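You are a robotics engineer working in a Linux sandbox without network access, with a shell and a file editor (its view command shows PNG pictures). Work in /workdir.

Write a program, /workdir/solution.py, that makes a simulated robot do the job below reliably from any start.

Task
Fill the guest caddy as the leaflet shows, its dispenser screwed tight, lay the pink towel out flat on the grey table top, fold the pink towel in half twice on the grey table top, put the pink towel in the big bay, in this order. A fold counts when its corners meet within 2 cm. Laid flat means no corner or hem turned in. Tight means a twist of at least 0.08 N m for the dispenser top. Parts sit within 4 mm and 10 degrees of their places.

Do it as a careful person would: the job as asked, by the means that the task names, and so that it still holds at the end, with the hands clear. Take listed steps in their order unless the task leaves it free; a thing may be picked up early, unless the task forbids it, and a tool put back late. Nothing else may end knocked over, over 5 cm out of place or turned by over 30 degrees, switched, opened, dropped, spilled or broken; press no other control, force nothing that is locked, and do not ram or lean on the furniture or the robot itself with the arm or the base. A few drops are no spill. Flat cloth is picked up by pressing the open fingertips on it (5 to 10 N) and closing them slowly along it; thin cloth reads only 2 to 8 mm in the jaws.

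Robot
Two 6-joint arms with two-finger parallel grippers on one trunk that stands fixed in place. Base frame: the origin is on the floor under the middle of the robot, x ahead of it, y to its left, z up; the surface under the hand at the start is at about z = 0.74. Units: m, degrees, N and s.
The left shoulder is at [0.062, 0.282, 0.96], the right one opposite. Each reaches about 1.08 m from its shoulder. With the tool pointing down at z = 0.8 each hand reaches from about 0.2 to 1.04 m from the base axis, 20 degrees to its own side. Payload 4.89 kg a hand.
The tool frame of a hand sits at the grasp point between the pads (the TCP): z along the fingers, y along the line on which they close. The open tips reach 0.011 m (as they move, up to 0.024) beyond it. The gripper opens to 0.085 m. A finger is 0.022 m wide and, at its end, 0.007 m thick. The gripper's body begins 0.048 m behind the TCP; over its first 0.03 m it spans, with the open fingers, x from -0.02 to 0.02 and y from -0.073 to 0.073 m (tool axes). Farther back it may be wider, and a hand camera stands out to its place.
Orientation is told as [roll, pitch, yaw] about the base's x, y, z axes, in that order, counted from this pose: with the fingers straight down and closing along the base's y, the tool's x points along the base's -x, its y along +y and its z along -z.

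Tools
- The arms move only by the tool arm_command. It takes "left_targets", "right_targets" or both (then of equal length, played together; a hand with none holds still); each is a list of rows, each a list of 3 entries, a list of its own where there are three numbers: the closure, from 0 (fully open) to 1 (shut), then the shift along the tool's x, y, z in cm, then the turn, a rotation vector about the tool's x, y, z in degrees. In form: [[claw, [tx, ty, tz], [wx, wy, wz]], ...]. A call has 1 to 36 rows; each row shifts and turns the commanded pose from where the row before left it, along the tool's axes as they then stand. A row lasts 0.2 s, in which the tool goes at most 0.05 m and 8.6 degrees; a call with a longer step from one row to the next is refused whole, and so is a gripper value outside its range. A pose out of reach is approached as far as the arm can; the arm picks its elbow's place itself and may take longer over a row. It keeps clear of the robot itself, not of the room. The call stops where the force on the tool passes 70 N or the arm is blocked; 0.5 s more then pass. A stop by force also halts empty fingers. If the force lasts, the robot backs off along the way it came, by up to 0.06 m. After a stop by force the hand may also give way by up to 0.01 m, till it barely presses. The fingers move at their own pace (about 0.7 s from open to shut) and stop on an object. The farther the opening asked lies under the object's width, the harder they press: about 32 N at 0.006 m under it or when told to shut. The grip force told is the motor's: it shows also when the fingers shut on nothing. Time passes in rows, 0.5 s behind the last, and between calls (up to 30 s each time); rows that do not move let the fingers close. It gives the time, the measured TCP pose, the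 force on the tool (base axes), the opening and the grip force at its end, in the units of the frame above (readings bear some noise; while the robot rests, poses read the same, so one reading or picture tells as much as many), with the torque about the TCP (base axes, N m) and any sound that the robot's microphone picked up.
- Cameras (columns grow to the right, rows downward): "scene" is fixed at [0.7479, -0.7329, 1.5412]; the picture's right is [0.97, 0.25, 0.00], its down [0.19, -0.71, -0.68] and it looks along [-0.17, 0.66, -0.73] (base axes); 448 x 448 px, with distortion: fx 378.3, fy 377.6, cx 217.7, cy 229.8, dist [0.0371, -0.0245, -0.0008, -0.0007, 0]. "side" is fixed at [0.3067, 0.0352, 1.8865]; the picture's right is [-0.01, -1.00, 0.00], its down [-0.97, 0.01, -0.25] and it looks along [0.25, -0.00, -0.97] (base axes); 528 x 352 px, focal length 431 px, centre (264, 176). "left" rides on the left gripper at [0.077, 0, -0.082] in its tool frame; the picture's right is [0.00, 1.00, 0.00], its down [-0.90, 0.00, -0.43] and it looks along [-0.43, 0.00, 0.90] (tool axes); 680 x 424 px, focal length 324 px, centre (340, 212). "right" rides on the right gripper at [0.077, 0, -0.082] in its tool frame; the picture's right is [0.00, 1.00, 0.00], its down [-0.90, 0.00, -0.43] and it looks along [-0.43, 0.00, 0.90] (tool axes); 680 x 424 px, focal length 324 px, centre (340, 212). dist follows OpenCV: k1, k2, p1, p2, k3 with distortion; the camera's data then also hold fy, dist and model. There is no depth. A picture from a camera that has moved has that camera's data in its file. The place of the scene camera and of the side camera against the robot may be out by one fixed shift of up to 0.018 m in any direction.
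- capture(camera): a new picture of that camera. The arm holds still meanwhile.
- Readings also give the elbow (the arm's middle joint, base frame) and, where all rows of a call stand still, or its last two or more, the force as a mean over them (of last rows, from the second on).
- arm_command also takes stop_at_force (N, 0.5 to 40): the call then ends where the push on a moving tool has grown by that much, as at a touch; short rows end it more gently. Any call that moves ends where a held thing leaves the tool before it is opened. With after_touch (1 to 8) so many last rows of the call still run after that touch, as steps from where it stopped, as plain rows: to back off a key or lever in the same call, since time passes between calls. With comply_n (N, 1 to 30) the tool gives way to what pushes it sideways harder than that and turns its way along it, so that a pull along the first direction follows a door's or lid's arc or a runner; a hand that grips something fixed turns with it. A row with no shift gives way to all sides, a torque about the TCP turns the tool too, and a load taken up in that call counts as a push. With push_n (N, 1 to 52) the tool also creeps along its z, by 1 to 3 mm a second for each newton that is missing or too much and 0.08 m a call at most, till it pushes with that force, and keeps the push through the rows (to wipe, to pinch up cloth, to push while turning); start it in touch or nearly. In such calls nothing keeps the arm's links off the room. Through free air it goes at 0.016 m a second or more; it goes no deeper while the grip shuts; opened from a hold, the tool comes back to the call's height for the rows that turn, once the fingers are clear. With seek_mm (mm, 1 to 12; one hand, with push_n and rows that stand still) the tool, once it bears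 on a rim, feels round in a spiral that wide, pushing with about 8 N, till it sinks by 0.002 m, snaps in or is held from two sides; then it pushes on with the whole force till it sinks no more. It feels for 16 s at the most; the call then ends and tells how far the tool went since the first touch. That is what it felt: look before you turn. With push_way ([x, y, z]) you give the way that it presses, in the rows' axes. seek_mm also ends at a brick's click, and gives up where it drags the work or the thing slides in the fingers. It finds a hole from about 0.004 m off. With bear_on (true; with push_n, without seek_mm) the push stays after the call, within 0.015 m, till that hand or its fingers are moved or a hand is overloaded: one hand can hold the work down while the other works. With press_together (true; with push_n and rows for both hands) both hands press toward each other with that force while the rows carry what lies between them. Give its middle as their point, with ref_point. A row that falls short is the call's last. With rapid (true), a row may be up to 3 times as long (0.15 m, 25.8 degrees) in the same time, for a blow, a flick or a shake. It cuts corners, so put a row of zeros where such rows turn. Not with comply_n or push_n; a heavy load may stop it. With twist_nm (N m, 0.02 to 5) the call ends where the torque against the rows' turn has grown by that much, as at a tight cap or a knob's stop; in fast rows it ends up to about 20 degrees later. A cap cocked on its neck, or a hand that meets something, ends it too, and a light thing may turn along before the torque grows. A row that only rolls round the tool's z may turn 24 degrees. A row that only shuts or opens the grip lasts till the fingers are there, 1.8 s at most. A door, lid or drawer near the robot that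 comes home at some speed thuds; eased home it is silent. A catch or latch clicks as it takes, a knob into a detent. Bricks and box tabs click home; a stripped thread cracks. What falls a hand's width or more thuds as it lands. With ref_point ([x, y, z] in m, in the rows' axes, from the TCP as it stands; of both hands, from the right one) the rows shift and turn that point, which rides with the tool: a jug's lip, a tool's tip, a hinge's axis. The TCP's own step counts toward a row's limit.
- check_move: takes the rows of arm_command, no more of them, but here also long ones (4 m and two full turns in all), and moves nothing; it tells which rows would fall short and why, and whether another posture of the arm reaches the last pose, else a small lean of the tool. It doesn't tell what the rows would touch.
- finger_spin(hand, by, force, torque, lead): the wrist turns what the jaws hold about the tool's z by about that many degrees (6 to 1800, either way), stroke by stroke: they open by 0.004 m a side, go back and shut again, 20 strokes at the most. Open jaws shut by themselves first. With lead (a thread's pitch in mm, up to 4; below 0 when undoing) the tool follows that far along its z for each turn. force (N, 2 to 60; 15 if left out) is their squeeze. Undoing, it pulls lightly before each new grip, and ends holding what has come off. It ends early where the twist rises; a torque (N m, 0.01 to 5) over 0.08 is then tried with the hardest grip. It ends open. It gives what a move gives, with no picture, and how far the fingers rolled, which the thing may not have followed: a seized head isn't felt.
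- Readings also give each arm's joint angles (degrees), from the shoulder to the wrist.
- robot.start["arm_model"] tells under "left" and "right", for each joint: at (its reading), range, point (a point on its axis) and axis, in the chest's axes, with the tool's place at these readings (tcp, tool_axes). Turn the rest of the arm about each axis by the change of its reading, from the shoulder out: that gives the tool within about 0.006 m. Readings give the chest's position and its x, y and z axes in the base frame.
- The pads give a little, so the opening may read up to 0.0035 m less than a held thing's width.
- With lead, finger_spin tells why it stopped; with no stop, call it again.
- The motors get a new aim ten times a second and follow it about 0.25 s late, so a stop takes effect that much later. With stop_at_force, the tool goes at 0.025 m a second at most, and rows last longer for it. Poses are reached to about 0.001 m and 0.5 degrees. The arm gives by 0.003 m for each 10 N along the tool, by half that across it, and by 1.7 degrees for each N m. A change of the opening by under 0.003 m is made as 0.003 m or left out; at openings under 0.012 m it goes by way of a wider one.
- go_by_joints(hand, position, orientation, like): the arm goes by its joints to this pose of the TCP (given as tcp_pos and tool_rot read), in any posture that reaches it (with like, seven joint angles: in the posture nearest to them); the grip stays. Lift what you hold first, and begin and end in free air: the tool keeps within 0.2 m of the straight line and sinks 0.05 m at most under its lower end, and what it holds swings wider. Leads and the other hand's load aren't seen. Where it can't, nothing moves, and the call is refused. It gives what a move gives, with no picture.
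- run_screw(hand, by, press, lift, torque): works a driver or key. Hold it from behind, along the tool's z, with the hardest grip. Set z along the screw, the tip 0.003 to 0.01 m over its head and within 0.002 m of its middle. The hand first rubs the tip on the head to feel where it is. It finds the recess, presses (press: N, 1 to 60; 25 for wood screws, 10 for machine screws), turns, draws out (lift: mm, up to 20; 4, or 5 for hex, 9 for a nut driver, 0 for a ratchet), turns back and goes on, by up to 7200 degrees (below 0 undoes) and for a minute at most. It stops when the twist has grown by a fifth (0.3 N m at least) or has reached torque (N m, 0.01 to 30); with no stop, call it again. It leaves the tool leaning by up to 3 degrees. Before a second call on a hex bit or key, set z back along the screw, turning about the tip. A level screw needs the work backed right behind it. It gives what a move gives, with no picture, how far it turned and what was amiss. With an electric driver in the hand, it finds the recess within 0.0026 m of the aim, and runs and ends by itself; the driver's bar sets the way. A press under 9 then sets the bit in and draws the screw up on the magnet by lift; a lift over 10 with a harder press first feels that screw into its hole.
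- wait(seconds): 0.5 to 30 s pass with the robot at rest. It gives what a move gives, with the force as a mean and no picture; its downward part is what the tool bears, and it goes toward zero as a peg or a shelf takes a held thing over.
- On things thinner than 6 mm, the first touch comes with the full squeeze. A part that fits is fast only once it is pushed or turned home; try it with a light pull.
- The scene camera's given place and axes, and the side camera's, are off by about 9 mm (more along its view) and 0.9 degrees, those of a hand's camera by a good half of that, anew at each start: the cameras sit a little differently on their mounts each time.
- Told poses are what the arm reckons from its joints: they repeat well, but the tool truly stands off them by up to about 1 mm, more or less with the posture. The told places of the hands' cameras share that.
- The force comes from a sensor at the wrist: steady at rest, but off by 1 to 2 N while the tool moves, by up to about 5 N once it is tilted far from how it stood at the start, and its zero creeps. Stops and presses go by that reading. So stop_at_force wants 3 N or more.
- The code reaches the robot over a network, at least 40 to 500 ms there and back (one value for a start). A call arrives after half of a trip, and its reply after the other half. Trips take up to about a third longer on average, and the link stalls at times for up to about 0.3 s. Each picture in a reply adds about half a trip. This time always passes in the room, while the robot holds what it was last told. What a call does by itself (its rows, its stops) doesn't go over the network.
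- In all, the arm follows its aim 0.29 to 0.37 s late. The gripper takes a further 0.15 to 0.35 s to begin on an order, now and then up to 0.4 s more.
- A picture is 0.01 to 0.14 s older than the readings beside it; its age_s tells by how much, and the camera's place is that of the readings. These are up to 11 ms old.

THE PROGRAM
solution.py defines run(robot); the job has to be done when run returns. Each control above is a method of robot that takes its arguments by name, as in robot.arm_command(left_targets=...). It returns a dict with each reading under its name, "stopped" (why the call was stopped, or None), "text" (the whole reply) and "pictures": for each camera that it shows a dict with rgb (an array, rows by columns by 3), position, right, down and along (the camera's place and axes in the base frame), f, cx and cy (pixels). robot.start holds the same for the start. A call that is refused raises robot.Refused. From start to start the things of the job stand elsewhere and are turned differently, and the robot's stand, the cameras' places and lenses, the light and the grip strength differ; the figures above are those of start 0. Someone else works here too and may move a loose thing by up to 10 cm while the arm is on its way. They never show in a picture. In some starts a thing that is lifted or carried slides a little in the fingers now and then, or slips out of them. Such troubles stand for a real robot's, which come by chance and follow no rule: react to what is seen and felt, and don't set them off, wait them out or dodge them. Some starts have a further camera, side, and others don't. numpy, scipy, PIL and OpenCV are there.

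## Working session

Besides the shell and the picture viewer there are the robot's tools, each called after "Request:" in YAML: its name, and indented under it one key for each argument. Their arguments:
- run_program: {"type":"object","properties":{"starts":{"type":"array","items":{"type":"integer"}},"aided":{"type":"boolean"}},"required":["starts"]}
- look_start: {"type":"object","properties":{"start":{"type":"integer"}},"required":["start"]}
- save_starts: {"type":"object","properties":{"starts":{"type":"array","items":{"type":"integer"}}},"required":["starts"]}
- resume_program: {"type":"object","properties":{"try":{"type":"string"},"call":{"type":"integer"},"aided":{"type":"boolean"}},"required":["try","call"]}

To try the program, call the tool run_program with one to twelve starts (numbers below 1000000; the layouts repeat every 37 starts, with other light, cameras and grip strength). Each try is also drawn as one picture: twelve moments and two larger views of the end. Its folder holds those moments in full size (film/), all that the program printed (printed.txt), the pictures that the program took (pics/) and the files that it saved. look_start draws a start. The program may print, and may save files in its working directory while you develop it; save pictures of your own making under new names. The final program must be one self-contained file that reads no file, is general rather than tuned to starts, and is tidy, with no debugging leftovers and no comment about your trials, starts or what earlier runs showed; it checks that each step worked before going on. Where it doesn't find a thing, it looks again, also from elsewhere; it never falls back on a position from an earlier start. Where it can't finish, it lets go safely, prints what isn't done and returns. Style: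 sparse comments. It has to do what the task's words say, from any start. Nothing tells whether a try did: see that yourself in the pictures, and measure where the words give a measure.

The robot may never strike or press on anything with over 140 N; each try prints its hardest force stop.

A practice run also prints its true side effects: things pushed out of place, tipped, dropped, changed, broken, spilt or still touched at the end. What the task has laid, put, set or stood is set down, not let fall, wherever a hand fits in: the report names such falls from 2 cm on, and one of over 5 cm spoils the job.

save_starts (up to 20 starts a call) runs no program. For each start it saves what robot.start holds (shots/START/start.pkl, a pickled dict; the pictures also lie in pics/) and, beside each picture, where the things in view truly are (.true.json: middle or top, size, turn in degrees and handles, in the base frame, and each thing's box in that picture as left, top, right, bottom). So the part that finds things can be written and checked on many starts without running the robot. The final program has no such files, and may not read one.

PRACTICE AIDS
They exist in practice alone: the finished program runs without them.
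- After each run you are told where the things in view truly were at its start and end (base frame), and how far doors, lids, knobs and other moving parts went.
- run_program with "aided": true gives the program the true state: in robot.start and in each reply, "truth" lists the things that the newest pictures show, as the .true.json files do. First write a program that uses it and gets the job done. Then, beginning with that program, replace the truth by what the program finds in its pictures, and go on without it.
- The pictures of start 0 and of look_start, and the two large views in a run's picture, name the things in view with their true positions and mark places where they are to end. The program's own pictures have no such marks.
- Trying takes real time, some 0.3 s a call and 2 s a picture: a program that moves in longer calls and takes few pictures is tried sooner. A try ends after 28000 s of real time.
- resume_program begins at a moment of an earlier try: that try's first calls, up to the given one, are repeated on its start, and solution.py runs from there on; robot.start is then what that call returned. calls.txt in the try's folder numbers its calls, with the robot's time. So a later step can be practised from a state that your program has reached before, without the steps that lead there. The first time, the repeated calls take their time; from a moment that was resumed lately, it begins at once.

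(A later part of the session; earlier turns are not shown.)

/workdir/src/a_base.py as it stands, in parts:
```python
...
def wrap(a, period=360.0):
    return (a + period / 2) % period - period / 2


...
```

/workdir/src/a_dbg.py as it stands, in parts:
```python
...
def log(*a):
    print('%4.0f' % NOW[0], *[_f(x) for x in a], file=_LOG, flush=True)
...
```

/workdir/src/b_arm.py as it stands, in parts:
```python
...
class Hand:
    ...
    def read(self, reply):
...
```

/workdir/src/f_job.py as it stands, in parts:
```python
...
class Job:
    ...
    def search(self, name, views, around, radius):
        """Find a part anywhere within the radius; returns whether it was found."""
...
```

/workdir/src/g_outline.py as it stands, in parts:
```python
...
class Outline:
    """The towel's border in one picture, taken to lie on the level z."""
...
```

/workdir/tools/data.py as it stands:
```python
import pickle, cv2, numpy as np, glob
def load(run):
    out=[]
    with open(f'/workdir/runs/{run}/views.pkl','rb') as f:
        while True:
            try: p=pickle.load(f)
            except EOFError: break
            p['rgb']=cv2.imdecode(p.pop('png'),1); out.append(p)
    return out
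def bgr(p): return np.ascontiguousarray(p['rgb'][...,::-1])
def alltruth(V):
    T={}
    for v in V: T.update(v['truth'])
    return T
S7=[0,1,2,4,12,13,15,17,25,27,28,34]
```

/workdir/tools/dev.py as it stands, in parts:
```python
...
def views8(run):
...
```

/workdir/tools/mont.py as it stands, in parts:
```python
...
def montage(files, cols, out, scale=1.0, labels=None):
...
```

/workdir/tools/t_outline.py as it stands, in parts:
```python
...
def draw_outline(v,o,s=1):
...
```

```bash
cd /workdir; for s in 16 53 90 17 54 91 26 63 100 27 64 101; do echo "== $(head -1 runs/010_start$s/log.txt | cut -c5-45)"; grep "pinch [lr] \|diagonal\|edge len" runs/010_start$s/log.txt | awk '{ if ($2=="pinch") printf "%s%s:%s ", $3, $7, $11; else printf "(%s %s) ", $2, $NF }'; echo; done; grep -h "pinch l \|nudge" runs/010_start{26,100,64}/log.txt | head -12 | cut -c1-150; grep " near" runs/010_start16/log.txt | cut -c11-100 | sed 's/np.float64//' | awk '{printf "%s; ", $0} NR%2==0 {print ""}'
```

```text
==  16 {'edge': 0.003, 'open': 0.03, 'rounds
l-7.3]:[1.0,-0.5,7.2] l105.7]:[0.3,-0.4,0.2] l-3.6]:[-1.4,0.2,7.4] r-4.8]:[-0.4,-1.4,6.6] (diagonal 0.344) l-13.3:F (diagonal 0.414) r-7.3]:[1.3,-0.9,2.7] l10.9:F r118.4:F 
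==  53 {'edge': 0.009, 'open': 0.03, 'rounds
l-7.:F l-2.6]:[-2.3,0.3,7.0] r-4.4]:[0.3,-1.7,6.7] (diagonal 0.339) l-12.4:F (diagonal 0.429) r-7.1]:[1.2,-0.7,6.9] l-7.8]:[-1.6,-0.2,7.4] r11.3:F (diagonal 0.488) r-7.3]:[1.0,-1.2,7.1] 
==  90 {'edge': 0.003, 'open': 0.04, 'rounds
l-6.5]:[1.9,0.8,7.4] l-3.1]:[-0.9,0.7,7.0] r-4.:F (diagonal 0.342) l-18.:F (diagonal 0.422) r-6.3]:[0.9,1.2,7.3] l12.9:F r-107.8:F 
==  17 {'edge': 0.009, 'open': 0.04, 'rounds
l-4.2]:[-2.2,-0.6,7.2] r-1.9]:[-0.2,-1.2,6.9] 
==  54 {'edge': 0.003, 'open': 0.03, 'rounds
l-4.:F l-2.8]:[-2.7,0.4,7.1] r-7.1]:[0.6,-1.4,6.4] (diagonal 0.385) l-11.5:F 
==  91 {'edge': 0.009, 'open': 0.03, 'rounds
l-4.6]:[-1.3,-0.2,7.2] l113.5]:[0.4,0.5,0.3] l-4.4]:[-1.1,1.2,6.8] l112.4]:[0.4,0.0,0.9] 
==  26 {'edge': 0.003, 'open': 0.04, 'rounds
l23.9:F l23.6:F l23.3:F l23.7:F 
==  63 {'edge': 0.009, 'open': 0.04, 'rounds
l21.6:F l21.9:F l19.2:F l22.:F 
==  100 {'edge': 0.003, 'open': 0.03, 'round
l23.2:F l25.2:F l24.2:F l24.6:F 
==  27 {'edge': 0.009, 'open': 0.03, 'rounds
l-4.1]:[-1.6,1.2,7.0] l111.:F l111.2]:[0.7,0.2,0.5] l114.4]:[0.6,0.2,0.1] 
==  64 {'edge': 0.003, 'open': 0.04, 'rounds
l-3.8]:[-2.2,-0.4,7.3] r-6.4]:[0.7,-2.3,7.1] (diagonal 0.388) r-3.9]:[2.6,0.1,7.0] (edge 0.239) l-13.8:F r17.:F (diagonal 0.490) r-6.6]:[2.5,0.5,6.8] (edge 0.371) l-3.7]:[1.9,1.6,7.3] r4.:F (edge 0.381) l-3.7]:[1.4,1.5,6.7] r2.7]:[0.1,0.3,6.5] (edge 0.385) 
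==  101 {'edge': 0.009, 'open': 0.04, 'round
l-1.5]:[-0.6,-0.0,7.0] r-1.4]:[1.2,-1.3,7.2] (diagonal 0.345) l-17.3:F (diagonal 0.397) r-5.6]:[1.9,0.1,7.0] (edge 0.353) l-11.:F r-0.5]:[0.3,-0.2,0.8] l-10.:F l-5.7]:[-1.5,-0.8,6.7] 
  27 nudge r [0.446,-0.393,0.755] yaw 90 F [-0.5,5.6,0.1] gap 85.0 
  40 pinch l off [ -5.7  23.9 110.7] yaw -70 F [-0.1,0.3,0.0] gap 40.6 
  66 pinch l off [ -3.5  23.6 105.6] yaw -69 F [-0.7,0.7,0.2] gap 40.6 
  94 pinch l off [ -5.5  23.3 107.7] yaw -70 F [0.2,0.6,0.6] gap 39.8 
 120 pinch l off [ -5.2  23.7 106.5] yaw -69 F [0.6,0.3,0.5] gap 40.2 
  23 nudge r [0.446,-0.359,0.755] yaw 90 F [0.0,-0.5,-0.2] gap 85.1 stopped in row 5 (right hand): the force on the tool changed by as much as was ask
  36 pinch l off [ -6.2  23.2 108.9] yaw -69 F [0.2,0.2,0.4] gap 29.5 
  61 pinch l off [ -6.4  25.2 106.2] yaw -69 F [1.3,0.4,0.2] gap 30.4 
  85 pinch l off [ -4.6  24.2 105.6] yaw -70 F [1.0,0.0,-0.8] gap 29.5 
 110 pinch l off [ -3.4  24.6 105.8] yaw -69 F [0.1,1.5,-0.8] gap 30.1 
  24 nudge r [0.516,-0.392,0.755] yaw 90 F [-1.1,6.8,2.0] gap 85.1 
  44 pinch l off [17.1  0.  -3.8] yaw 93 F [-2.2,-0.4,7.3] gap 5.5 
right -0.330 0.765 0 mine [(0.34)] true (0.32, "uld meet the robot's body"); right -0.330 0.765 24 mine [(0.22)] true (0.21, "uld meet the robot's body"); 
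right -0.330 0.900 0 mine [(0.27)] true (0.26, "uld meet the robot's body"); right -0.330 0.900 24 mine [(0.21)] true (0.19, "uld meet the robot's body"); 
right -0.330 1.050 0 mine [(0.27)] true (0.17, "uld meet the robot's body"); right -0.330 1.050 24 mine [(0.21)] true None; 
right -0.200 0.765 0 mine [(0.25)] true (0.23, "uld meet the robot's body"); right -0.200 0.765 24 mine [(0.15)] true (0.18, "uld meet the robot's body"); 
right -0.200 0.900 0 mine [(0.15)] true None; right -0.200 0.900 24 mine [(0.15)] true None; 
right -0.200 1.050 0 mine [(0.15)] true None; right -0.200 1.050 24 mine [(0.15)] true None; 
right -0.050 0.765 0 mine [(0.15)] true (0.18, "uld meet the robot's body"); right -0.050 0.765 24 mine [(0.15)] true (0.18, "uld meet the robot's body"); 
right -0.050 0.900 0 mine [(0.15)] true None; right -0.050 0.900 24 mine [(0.15)] true None; 
right -0.050 1.050 0 mine [(0.15)] true None; right -0.050 1.050 24 mine [(0.15)] true None; 
left 0.100 0.765 0 mine [(0.15)] true (0.18, "uld meet the robot's body"); left 0.100 0.765 24 mine [(0.15)] true (0.18, "uld meet the robot's body"); 
left 0.100 0.900 0 mine [(0.15)] true None; left 0.100 0.900 24 mine [(0.15)] true None; 
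left 0.100 1.050 0 mine [(0.15)] true None; left 0.100 1.050 24 mine [(0.15)] true None; 
left -0.050 0.765 0 mine [(0.15)] true (0.18, "uld meet the robot's body"); left -0.050 0.765 24 mine [(0.15)] true (0.18, "uld meet the robot's body"); 
left -0.050 0.900 0 mine [(0.15)] true None; left -0.050 0.900 24 mine [(0.15)] true None; 
left -0.050 1.050 0 mine [(0.15)] true None; left -0.050 1.050 24 mine [(0.15)] true None; 
left 0.250 0.765 0 mine [(0.29)] true (0.28, "uld meet the robot's body"); left 0.250 0.765 24 mine [(0.18)] true (0.18, "uld meet the robot's body"); 
left 0.250 0.900 0 mine [(0.21)] true (0.2, "uld meet the robot's body"); left 0.250 0.900 24 mine [(0.15)] true None; 
left 0.250 1.050 0 mine [(0.21)] true None; left 0.250 1.050 24 mine [(0.16)] true None; 
```

```bash
cd /workdir; cat > tools/pinches.py <<'E'
import sys,re,glob
for f in sorted(glob.glob(f'/workdir/runs/{sys.argv[1]}_*/log.txt')):
    L=open(f).read().split('\n'); out=[]
    for l in L:
        m=re.search(r'pinch ([lr]) off \[\s*(\S+)\s+(\S+)\s+(\S+?)\s*\].* gap (\S+)',l)
        if m: out.append(m[1]+':'+(m[5] if float(m[4])<50 else 'air'))
        m=re.search(r'(diagonal|edge length) (\S+)',l)
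        if m: out.append('(%s %s)'%(m[1][0],m[2]))
        if 'FAILED' in l: out.append('X')
    print(f.split('/')[-2][4:],re.findall(r"'(?:edge|open)': ([\d.]+)",L[0]),' '.join(out))
E
python tools/pinches.py 010; sed -n 9,75p runs/010_start64/log.txt | grep -v "carry\|pic" | cut -c1-210
```

```text
start100 ['0.003', '0.03'] l:air X l:air X l:air X l:air X
start101 ['0.009', '0.04'] l:4.4 r:6.8 (d 0.345) l:6.1 (d 0.397) r:7.2 (e 0.353) l:0.0 r:6.1 X l:3.2 X l:0.0 X
start16 ['0.003', '0.03'] l:0.0 X l:air X l:8.4 r:4.6 (d 0.344) l:4.6 (d 0.414) r:0.0 X l:2.7 r:air X
start17 ['0.009', '0.04'] l:7.6 r:0.0 X X X X
start26 ['0.003', '0.04'] l:air X l:air X l:air X l:air X
start27 ['0.009', '0.03'] l:1.2 X l:air X l:air X l:air X
start53 ['0.009', '0.03'] l:0.0 X X l:4.3 r:3.5 (d 0.339) l:5.1 (d 0.429) r:1.2 X l:3.5 r:5.1 (d 0.488) r:1.2 X
start54 ['0.003', '0.03'] l:0.0 X l:4.1 r:4.1 (d 0.385) l:0.0 X X X
start63 ['0.009', '0.04'] l:air X l:air X l:air X l:air X
start64 ['0.003', '0.04'] l:5.5 r:6.0 (d 0.388) r:7.6 (e 0.239) l:3.2 r:6.9 (d 0.490) r:6.4 (e 0.371) l:5.3 r:5.5 (e 0.381) l:5.5 r:2.8 (e 0.385)
start90 ['0.003', '0.04'] l:0.0 X X l:6.8 r:6.8 (d 0.342) l:4.4 (d 0.422) r:0.0 X l:6.1 r:air X
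start91 ['0.009', '0.03'] l:1.3 X l:air X l:0.0 X l:air X
  12 survey [0.495,0.18,0.74] -0.128 0.856 [0.52,-0.454,0.74] 0.798 [0.767,-0.116,0.74] [[3.2, 4.4, -7.4], [4.1, -2.1, 2.4]]
  24 nudge r [0.516,-0.392,0.755] yaw 90 F [-1.1,6.8,2.0] gap 85.1 
  24 zone 0.315 0.745 0.040 [0.53,-0.178,0.74] 0.036
  29   T [[0.546,-0.397,0.745],[0.637,-0.244,0.743],[0.63,-0.112,0.746],[0.503,-0.324,0.785]] 0.360 0.792 sides [0.178,0.132,0.25,0.094]
  29   O [0.527,-0.229] -29.5 [0.209,0.302] area 0.388 whole [0.067,0.073,0.051,0.012] [0.547,-0.403]:1.2 [0.641,-0.244]:1.0 [0.631,-0.113]:0.7 [0.464,-0.133]:1.1 [0.386,-0.262]:1.0
  44 pinch l off [17.1  0.  -3.8] yaw 93 F [-2.2,-0.4,7.3] gap 5.5 
  56   T [[0.542,0.031,0.743],[0.561,-0.149,0.745],[0.593,-0.054,0.749],[0.487,0.082,0.878]] 0.230 0.998 sides [0.181,0.1,0.215,0.154]
  56   O [0.569,-0.021] 0.2 [0.184,0.256] area 0.287 cut [0.006,0.029,0.027,0.094] [0.562,-0.151]:0.8
  70 pinch r off [-7.6 15.2 -6.4] yaw 29 F [0.7,-2.3,7.1] gap 6.0 
  78 stretch l [0.699,0.017,1.034] yaw 0 F [-0.1,-2.1,-0.5] gap 3.7 
  78 stretch r [0.699,-0.372,1.031] yaw 0 F [0.3,2.5,0.0] gap 6.0 
  78 diagonal 0.388
  89   T [[0.515,-0.154,0.743],[0.415,-0.338,0.743],[0.564,-0.226,0.758],[0.372,-0.044,0.744]] 0.460 0.780 sides [0.209,0.187,0.265,0.18]
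  89   O [0.543,-0.132] -0.1 [0.183,0.369] area 0.326 cut [0.133,0.001,0.001,0.115] [0.637,-0.148]:0.9
 103 pinch r off [-15.4   0.1  -3.9] yaw 91 F [2.6,0.1,7.0] gap 7.6 
 110 stretch l [0.344,-0.058,1.063] yaw -45 F [-0.3,0.4,-0.8] gap 3.7 
 110 stretch r [0.344,-0.297,1.062] yaw 45 F [0.1,0.1,0.0] gap 7.1 
 110 edge length 0.239
 110   Tp [[0.359,-0.027,0.781],[0.338,-0.297,0.749],[0.285,-0.325,0.985],[0.321,-0.07,0.92]] 0.140 1.050 sides [0.273,0.243,0.266,0.15]
 123   T [[0.39,-0.007,0.748],[0.35,-0.281,0.744],[0.553,-0.33,0.746],[0.526,-0.061,0.753]] 0.710 0.759 sides [0.277,0.209,0.27,0.146]
 123   O [0.517,-0.175] -8.4 [0.31,0.3] area 0.761 cut [0.032,0.004,0.02,0.024] [0.65,-0.322]:1.8 [0.661,-0.044]:1.2 [0.388,-0.004]:0.6
 132 pinch l off [ 10.1 -13.8  -6.8] yaw 36 F [-1.6,2.3,7.3] gap 3.2 
 144   T [[0.531,0.07,0.988],[0.457,0.033,0.761],[0.505,-0.261,0.743],[0.576,-0.06,0.743]] 0.280 0.995 sides [0.242,0.298,0.213,0.281]
 144   O [0.513,-0.081] 2.7 [0.135,0.357] area 0.338 cut [0.002,0.018,0.042,0.073] 
 157 pinch r off [ 0.6 17.  -3.4] yaw -1 F [-0.4,-0.5,7.2] gap 6.9 
 165 stretch l [0.7,0.068,1.035] yaw 0 F [-0.4,-3.3,-0.5] gap 2.3 stopped in row 18 (left hand): the force on the tool changed by as much as was asked; the commanded pose now lies on the row's line, as far alon
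 165 stretch r [0.7,-0.422,1.032] yaw -0 F [-0.2,3.2,-0.1] gap 3.2 stopped in row 18 (left hand): the force on the tool changed by as much as was asked; the commanded pose now lies on the row's line, as far alo
 165 diagonal 0.490
 177   T [[0.451,0.07,0.769],[0.526,-0.109,0.743],[0.457,-0.409,0.768],[0.618,-0.251,0.743]] 0.460 0.782 sides [0.196,0.309,0.227,0.363]
 177   O [0.535,-0.175] -0.1 [0.166,0.468] area 0.334 cut [0.149,0.002,0.001,0.122] [0.62,-0.252]:0.7
 191 pinch r off [-15.4   2.1  -6.6] yaw 82 F [2.5,0.5,6.8] gap 6.4 
 198 stretch l [0.344,0.008,1.064] yaw -45 F [-0.3,-0.2,-0.6] gap 2.3 
 198 stretch r [0.345,-0.362,1.061] yaw 45 F [-0.1,0.3,0.3] gap 6.0 
 198 edge length 0.371
 198   Tp [[0.344,0.007,1.039],[0.342,0.024,0.797],[0.288,-0.382,0.8],[0.35,-0.367,1.027]] 0.180 1.048 sides [0.243,0.41,0.236,0.374]
 211   T [[0.655,0.022,0.75],[0.385,0.017,0.743],[0.406,-0.396,0.743],[0.66,-0.378,0.76]] 0.980 0.779 sides [0.27,0.414,0.255,0.4]
 211   O [0.527,-0.186] 2.4 [0.28,0.428] area 1.067 whole [0.009,0.009,0.013,0.014] [0.404,-0.4]:0.8 [0.665,-0.388]:1.2 [0.657,0.025]:0.8 [0.384,0.019]:0.7
 221 pinch l off [-13.4 -11.7  -3.7] yaw -50 F [1.9,1.6,7.3] gap 5.3 
 221 pinch r off [-13.3  12.8   4. ] yaw 46 F [0.4,0.1,6.7] gap 5.5 
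```

```bash
cd /workdir; cat > tools/tv.py <<'E'
import sys
__name__='x'; exec(open('/workdir/tools/t_outline.py').read())
ims=[];lab=[]
for a in sys.argv[3:]:
    run,_,sel=a.partition(':'); V=views8(run)
    V=[v for v in V if (v.tag in eval('['+sel+']') if sel else v.tag>=8)]
    for v in V:
        try: im=draw_outline(v,Outline(v))
        except Failed: im=bgr(v.raw)
        ims.append(im); lab.append('%s %d'%(run[9:],v.tag))
montage(ims,int(sys.argv[1]),'v/m.png',float(sys.argv[2]),lab)
E
python tools/tv.py 4 0.7 010_start64 010_start101
```

```text
(no output)
```

View /workdir/v/m.png

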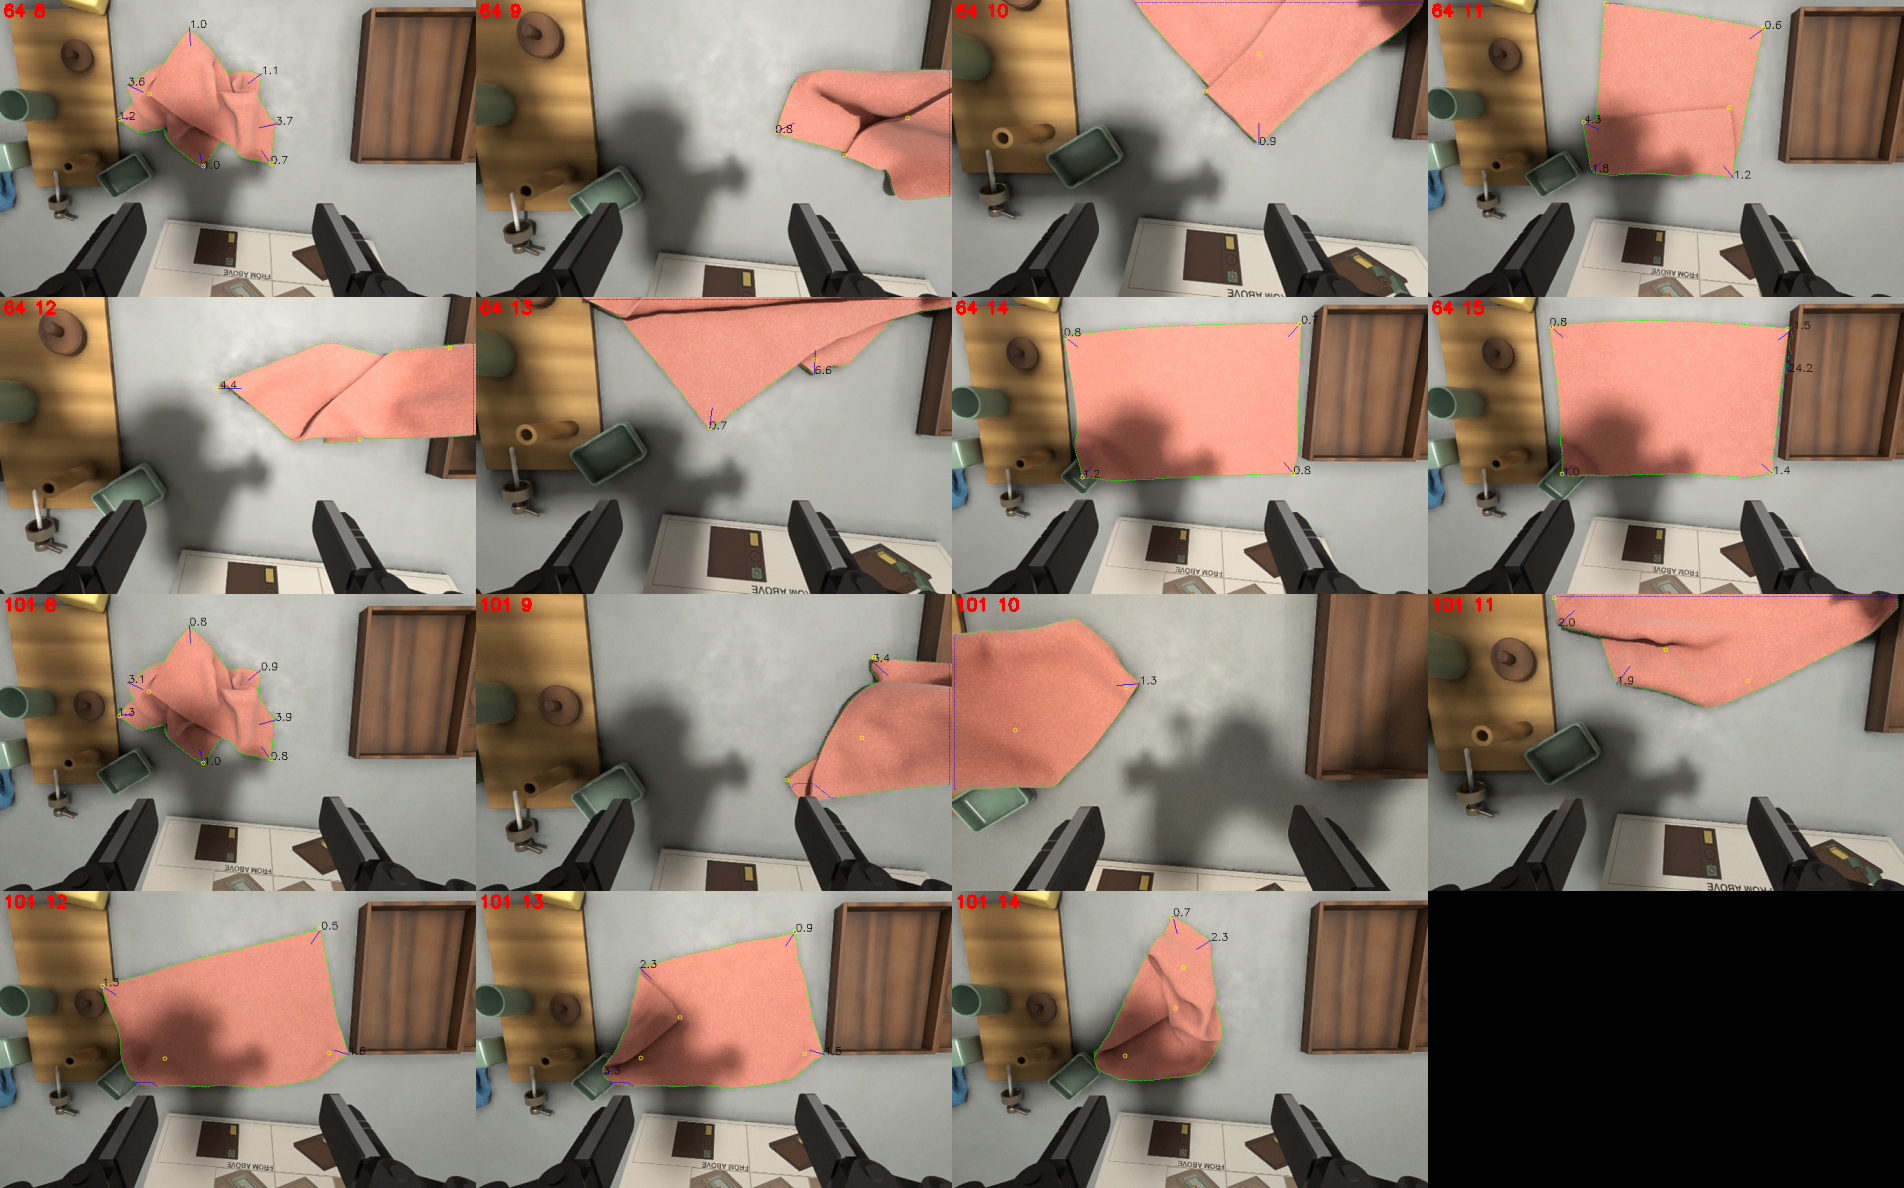

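```bash
cd /workdir; for s in 16 53 90; do echo == $s; grep -v "near\|carry\|  O \|stretch\|nudge\|zone\|survey" runs/010_start$s/log.txt | tail -n +10 | awk '/pic/{printf "%s ",$3; next} /  T/{next} {print}' | cut -c1-110; done | grep -v diag | head -44; python tools/tv.py 5 0.55 010_start16:8,10,11,12,13,14 010_start53:8,10,11,12,13,14,15 010_start90:10,11,12 010_start17:8,9 010_start54:8,11
```

```text
== 16
8   48 pinch l off [-10.   -5.4  -7.3] yaw -66 F [1.0,-0.5,7.2] gap 0.0 
  48 FAILED a pinch missed the towel
9   60 pinch l off [208.7 106.  105.7] yaw -65 F [0.3,-0.4,0.2] gap 30.0 
  69 FAILED the towel was lost or caught (None)
10   93 pinch l off [11.7  0.9 -3.6] yaw 95 F [-1.4,0.2,7.4] gap 8.4 
11  118 pinch r off [-2.8 11.8 -4.8] yaw 15 F [-0.4,-1.4,6.6] gap 4.6 
12  159 pinch l off [ -1.  -13.3  -7.6] yaw -7 F [0.6,-0.4,7.0] gap 4.6 
13  186 pinch r off [-11.2   1.   -7.3] yaw 88 F [1.3,-0.9,2.7] gap 0.0 
 186 FAILED a pinch missed the towel
14  211 pinch l off [ 1.5 10.9  1.4] yaw 174 F [0.5,-1.8,8.0] gap 2.7 
15  223 pinch r off [ 29.5 118.4 160.6] yaw -4 F [5.8,8.2,21.4] gap 30.4 
 224 FAILED the towel was lost or caught (None)
 224 END the towel could not be laid flat
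== 53
8   42 pinch l off [-11.3  -6.2  -7. ] yaw -65 F [-0.2,1.3,7.2] gap 0.0 
  42 FAILED a pinch missed the towel
9   50 FAILED the arm stopped on its way (stopped in row 2 (left hand): the arm was blocked (hand on the other
10   72 pinch l off [11.1  0.9 -2.6] yaw 96 F [-2.3,0.3,7.0] gap 4.3 
11   93 pinch r off [-2.5 11.2 -4.4] yaw 20 F [0.3,-1.7,6.7] gap 3.5 
12  137 pinch l off [ -1.1 -12.4  -7.6] yaw -6 F [0.6,0.5,6.6] gap 5.1 
13  172 pinch r off [-11.    0.7  -7.1] yaw 86 F [1.2,-0.7,6.9] gap 1.2 
 175 FAILED the towel was lost or caught (None)
14  203 pinch l off [-1.  11.  -7.8] yaw -174 F [-1.6,-0.2,7.4] gap 3.5 
15  231 pinch r off [ 4.1 11.3 -7.9] yaw -18 F [-1.7,-1.2,7.2] gap 5.1 
16  264 pinch r off [-10.7   1.9  -7.3] yaw 79 F [1.0,-1.2,7.1] gap 1.2 
 267 FAILED the towel was lost or caught (None)
 267 END the towel could not be laid flat
== 90
8   36 pinch l off [-14.5  -8.2  -6.5] yaw -65 F [1.9,0.8,7.4] gap 0.0 
  36 FAILED a pinch missed the towel
9   44 FAILED the arm stopped on its way (stopped in row 6 (right hand): the force on the tool passed its limi
10   69 pinch l off [16.7  1.8 -3.1] yaw 96 F [-0.9,0.7,7.0] gap 6.8 
11   92 pinch r off [-1.7 17.3 -4. ] yaw 10 F [-0.2,-2.1,7.0] gap 6.8 
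12  129 pinch l off [  0.6 -18.   -7.1] yaw -0 F [-1.1,1.4,7.8] gap 4.4 
13  160 pinch r off [-14.6   9.2  -6.3] yaw 59 F [0.9,1.2,7.3] gap 0.0 
 160 FAILED a pinch missed the towel
14  189 pinch l off [ 8.8 12.9 -4.9] yaw 148 F [0.2,-1.3,6.9] gap 6.1 
15  200 pinch r off [ -25.  -107.8  244.8] yaw -0 F [2.3,-1.3,0.9] gap 40.1 
 201 FAILED the towel was lost or caught (None)
 201 END the towel could not be laid flat
```

View /workdir/v/m.png

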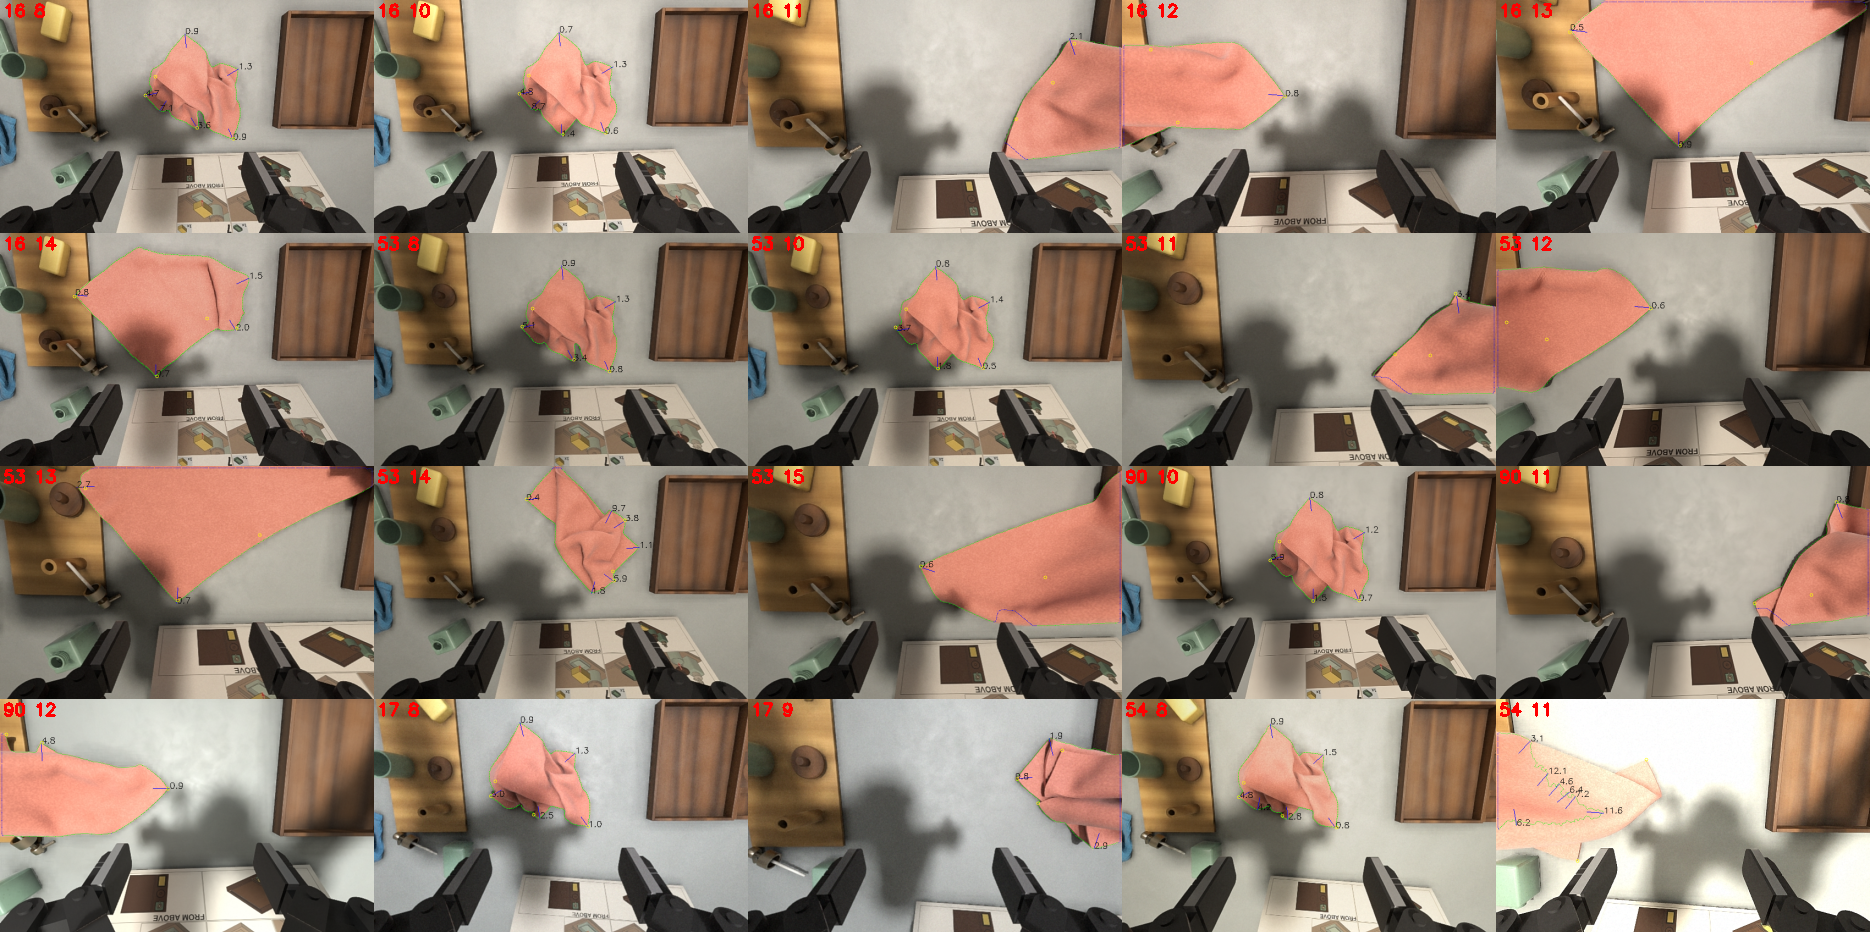

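```bash
cd /workdir; grep -h survey runs/010_start*/log.txt | cut -c12-110; python - <<'E'
exec(open('/workdir/tools/dev.py').read())
V=views8('010_start54'); v=[v for v in V if v.tag==11][0]; im=v.raw['rgb']
print(v.mount['grey'])
for u in ((200,130),(100,150),(30,120),(260,110),(400,100),(620,100),(5,20),(230,70)):
    print(u,im[u[1]-2:u[1]+3,u[0]-2:u[0]+3].reshape(-1,3).mean(0).round(), 'hue %.0f sat %.2f'%(wrap(v.hue[u[1],u[0]]),v.saturation[u[1],u[0]]))
for s in (16,53,90,17,54,91,26,63,100,27,64,101):
    R=load(f'010_start{s}'); print(s,[ '%s%d'%(p['cam'][0],100*(p['rgb'].max(2)>=253).mean()) for p in R])
montage([bgr(v.raw) for v in V if v.cam=='left'][:5]+[bgr(V[1].raw)],3,'v/m.png',0.6)
E
```

```text
 [0.445,0.18,0.74] -0.404 0.862 [0.446,-0.451,0.74] 0.709 [0.668,-0.109,0.74] [[4.9, 4.2, 0.9], [-1
 [0.495,0.18,0.74] -0.092 0.852 [0.52,-0.453,0.74] 0.798 [0.766,-0.116,0.74] [[-1.9, -4.0, 14.8], [
 [0.445,0.18,0.74] 0.008 0.863 [0.434,-0.449,0.74] 0.877 [0.644,-0.097,0.74] [[-2.3, 1.9, -0.7], [2
 [0.496,0.18,0.74] 0.080 0.880 [0.495,-0.451,0.74] 0.863 [0.784,-0.067,0.74] [[-1.2, -0.7, 6.3], [2
 [0.444,0.181,0.74] -0.259 0.766 [0.445,-0.45,0.74] 0.725 [0.668,-0.103,0.74] [[-0.5, -0.2, 0.7], [
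 [0.495,0.18,0.74] -0.195 0.862 [0.519,-0.453,0.74] 0.793 [0.766,-0.116,0.74] [[-2.2, -0.1, -0.7], 
 [0.445,0.18,0.74] -0.383 0.876 [0.436,-0.45,0.74] 0.808 [0.645,-0.097,0.74] [[0.5, 3.6, -7.9], [-2
 [0.496,0.18,0.74] -0.086 0.891 [0.495,-0.449,0.74] 0.874 [0.79,-0.06,0.74] [[1.4, -0.0, -0.5], [5.
 [0.445,0.181,0.74] -0.534 0.805 [0.446,-0.45,0.74] 0.746 [0.663,-0.103,0.74] [[2.7, 2.7, -4.0], [1
 [0.495,0.18,0.74] -0.128 0.856 [0.52,-0.454,0.74] 0.798 [0.767,-0.116,0.74] [[3.2, 4.4, -7.4], [4.
 [0.445,0.18,0.74] 0.141 0.860 [0.433,-0.449,0.74] 0.782 [0.644,-0.097,0.74] [[-1.9, 4.5, -5.8], [-
 [0.495,0.18,0.74] 0.095 0.842 [0.496,-0.449,0.74] 0.857 [0.79,-0.06,0.74] [[-4.4, -3.3, 0.1], [1.2
[ 0.01 -0.08]
(200, 130) [250. 242. 214.] hue -67 sat 0.05
(100, 150) [254. 204. 172.] hue -22 sat 0.22
(30, 120) [254. 184. 153.] hue -17 sat 0.32
(260, 110) [254. 254. 248.] hue 100 sat 0.06
(400, 100) [254. 254. 254.] hue 97 sat 0.08
(620, 100) [181. 131.  93.] hue -39 sat 0.37
(5, 20) [254. 210. 126.] hue -68 sat 0.44
(230, 70) [254. 254. 254.] hue 96 sat 0.08
16 ['l0', 'r1', 'l0', 'r0', 'l0', 'r0', 'l0', 'r0', 'r0', 'r0', 'r3', 'r0', 'l3', 'r16', 'r0', 'r0']
53 ['l0', 'r0', 'l0', 'r0', 'l0', 'r0', 'l0', 'r0', 'r0', 'r0', 'r0', 'r0', 'l0', 'r0', 'r0', 'r0', 'r0']
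90 ['l0', 'r0', 'l0', 'r0', 'l9', 'r2', 'l0', 'r0', 'r0', 'r0', 'r0', 'r0', 'l9', 'r7', 'r0', 'r0']
17 ['l0', 'r0', 'l0', 'r2', 'l0', 'r4', 'l0', 'r0', 'r1', 'r0', 'r0', 'r0', 'r3']
54 ['l25', 'r5', 'l15', 'r5', 'l6', 'r4', 'l12', 'r0', 'r0', 'r0', 'r8', 'l39']
91 ['l2', 'r0', 'l0', 'r0', 'l0', 'r0', 'l0', 'r0', 'r0', 'r0', 'r0', 'r0']
26 ['l3', 'r0', 'l0', 'r0', 'l3', 'r0', 'l1', 'r0', 'r0', 'r0', 'r0', 'r0']
63 ['l1', 'r6', 'l0', 'r1', 'l0', 'r9', 'l0', 'r0', 'r4', 'r5', 'r5', 'r0']
100 ['l9', 'r5', 'l10', 'r5', 'l14', 'r11', 'l2', 'r15', 'r3', 'r9', 'r10', 'r0']
27 ['l0', 'r0', 'l0', 'r0', 'l0', 'r0', 'l0', 'r0', 'r0', 'r0', 'r0', 'r0']
64 ['l0', 'r1', 'l0', 'r1', 'l2', 'r0', 'l0', 'r0', 'r0', 'r0', 'r4', 'r0', 'r7', 'r0', 'r14', 'r7']
101 ['l0', 'r1', 'l0', 'r0', 'l0', 'r0', 'l0', 'r0', 'r0', 'r0', 'l0', 'r0', 'r0', 'r1', 'r0']
```

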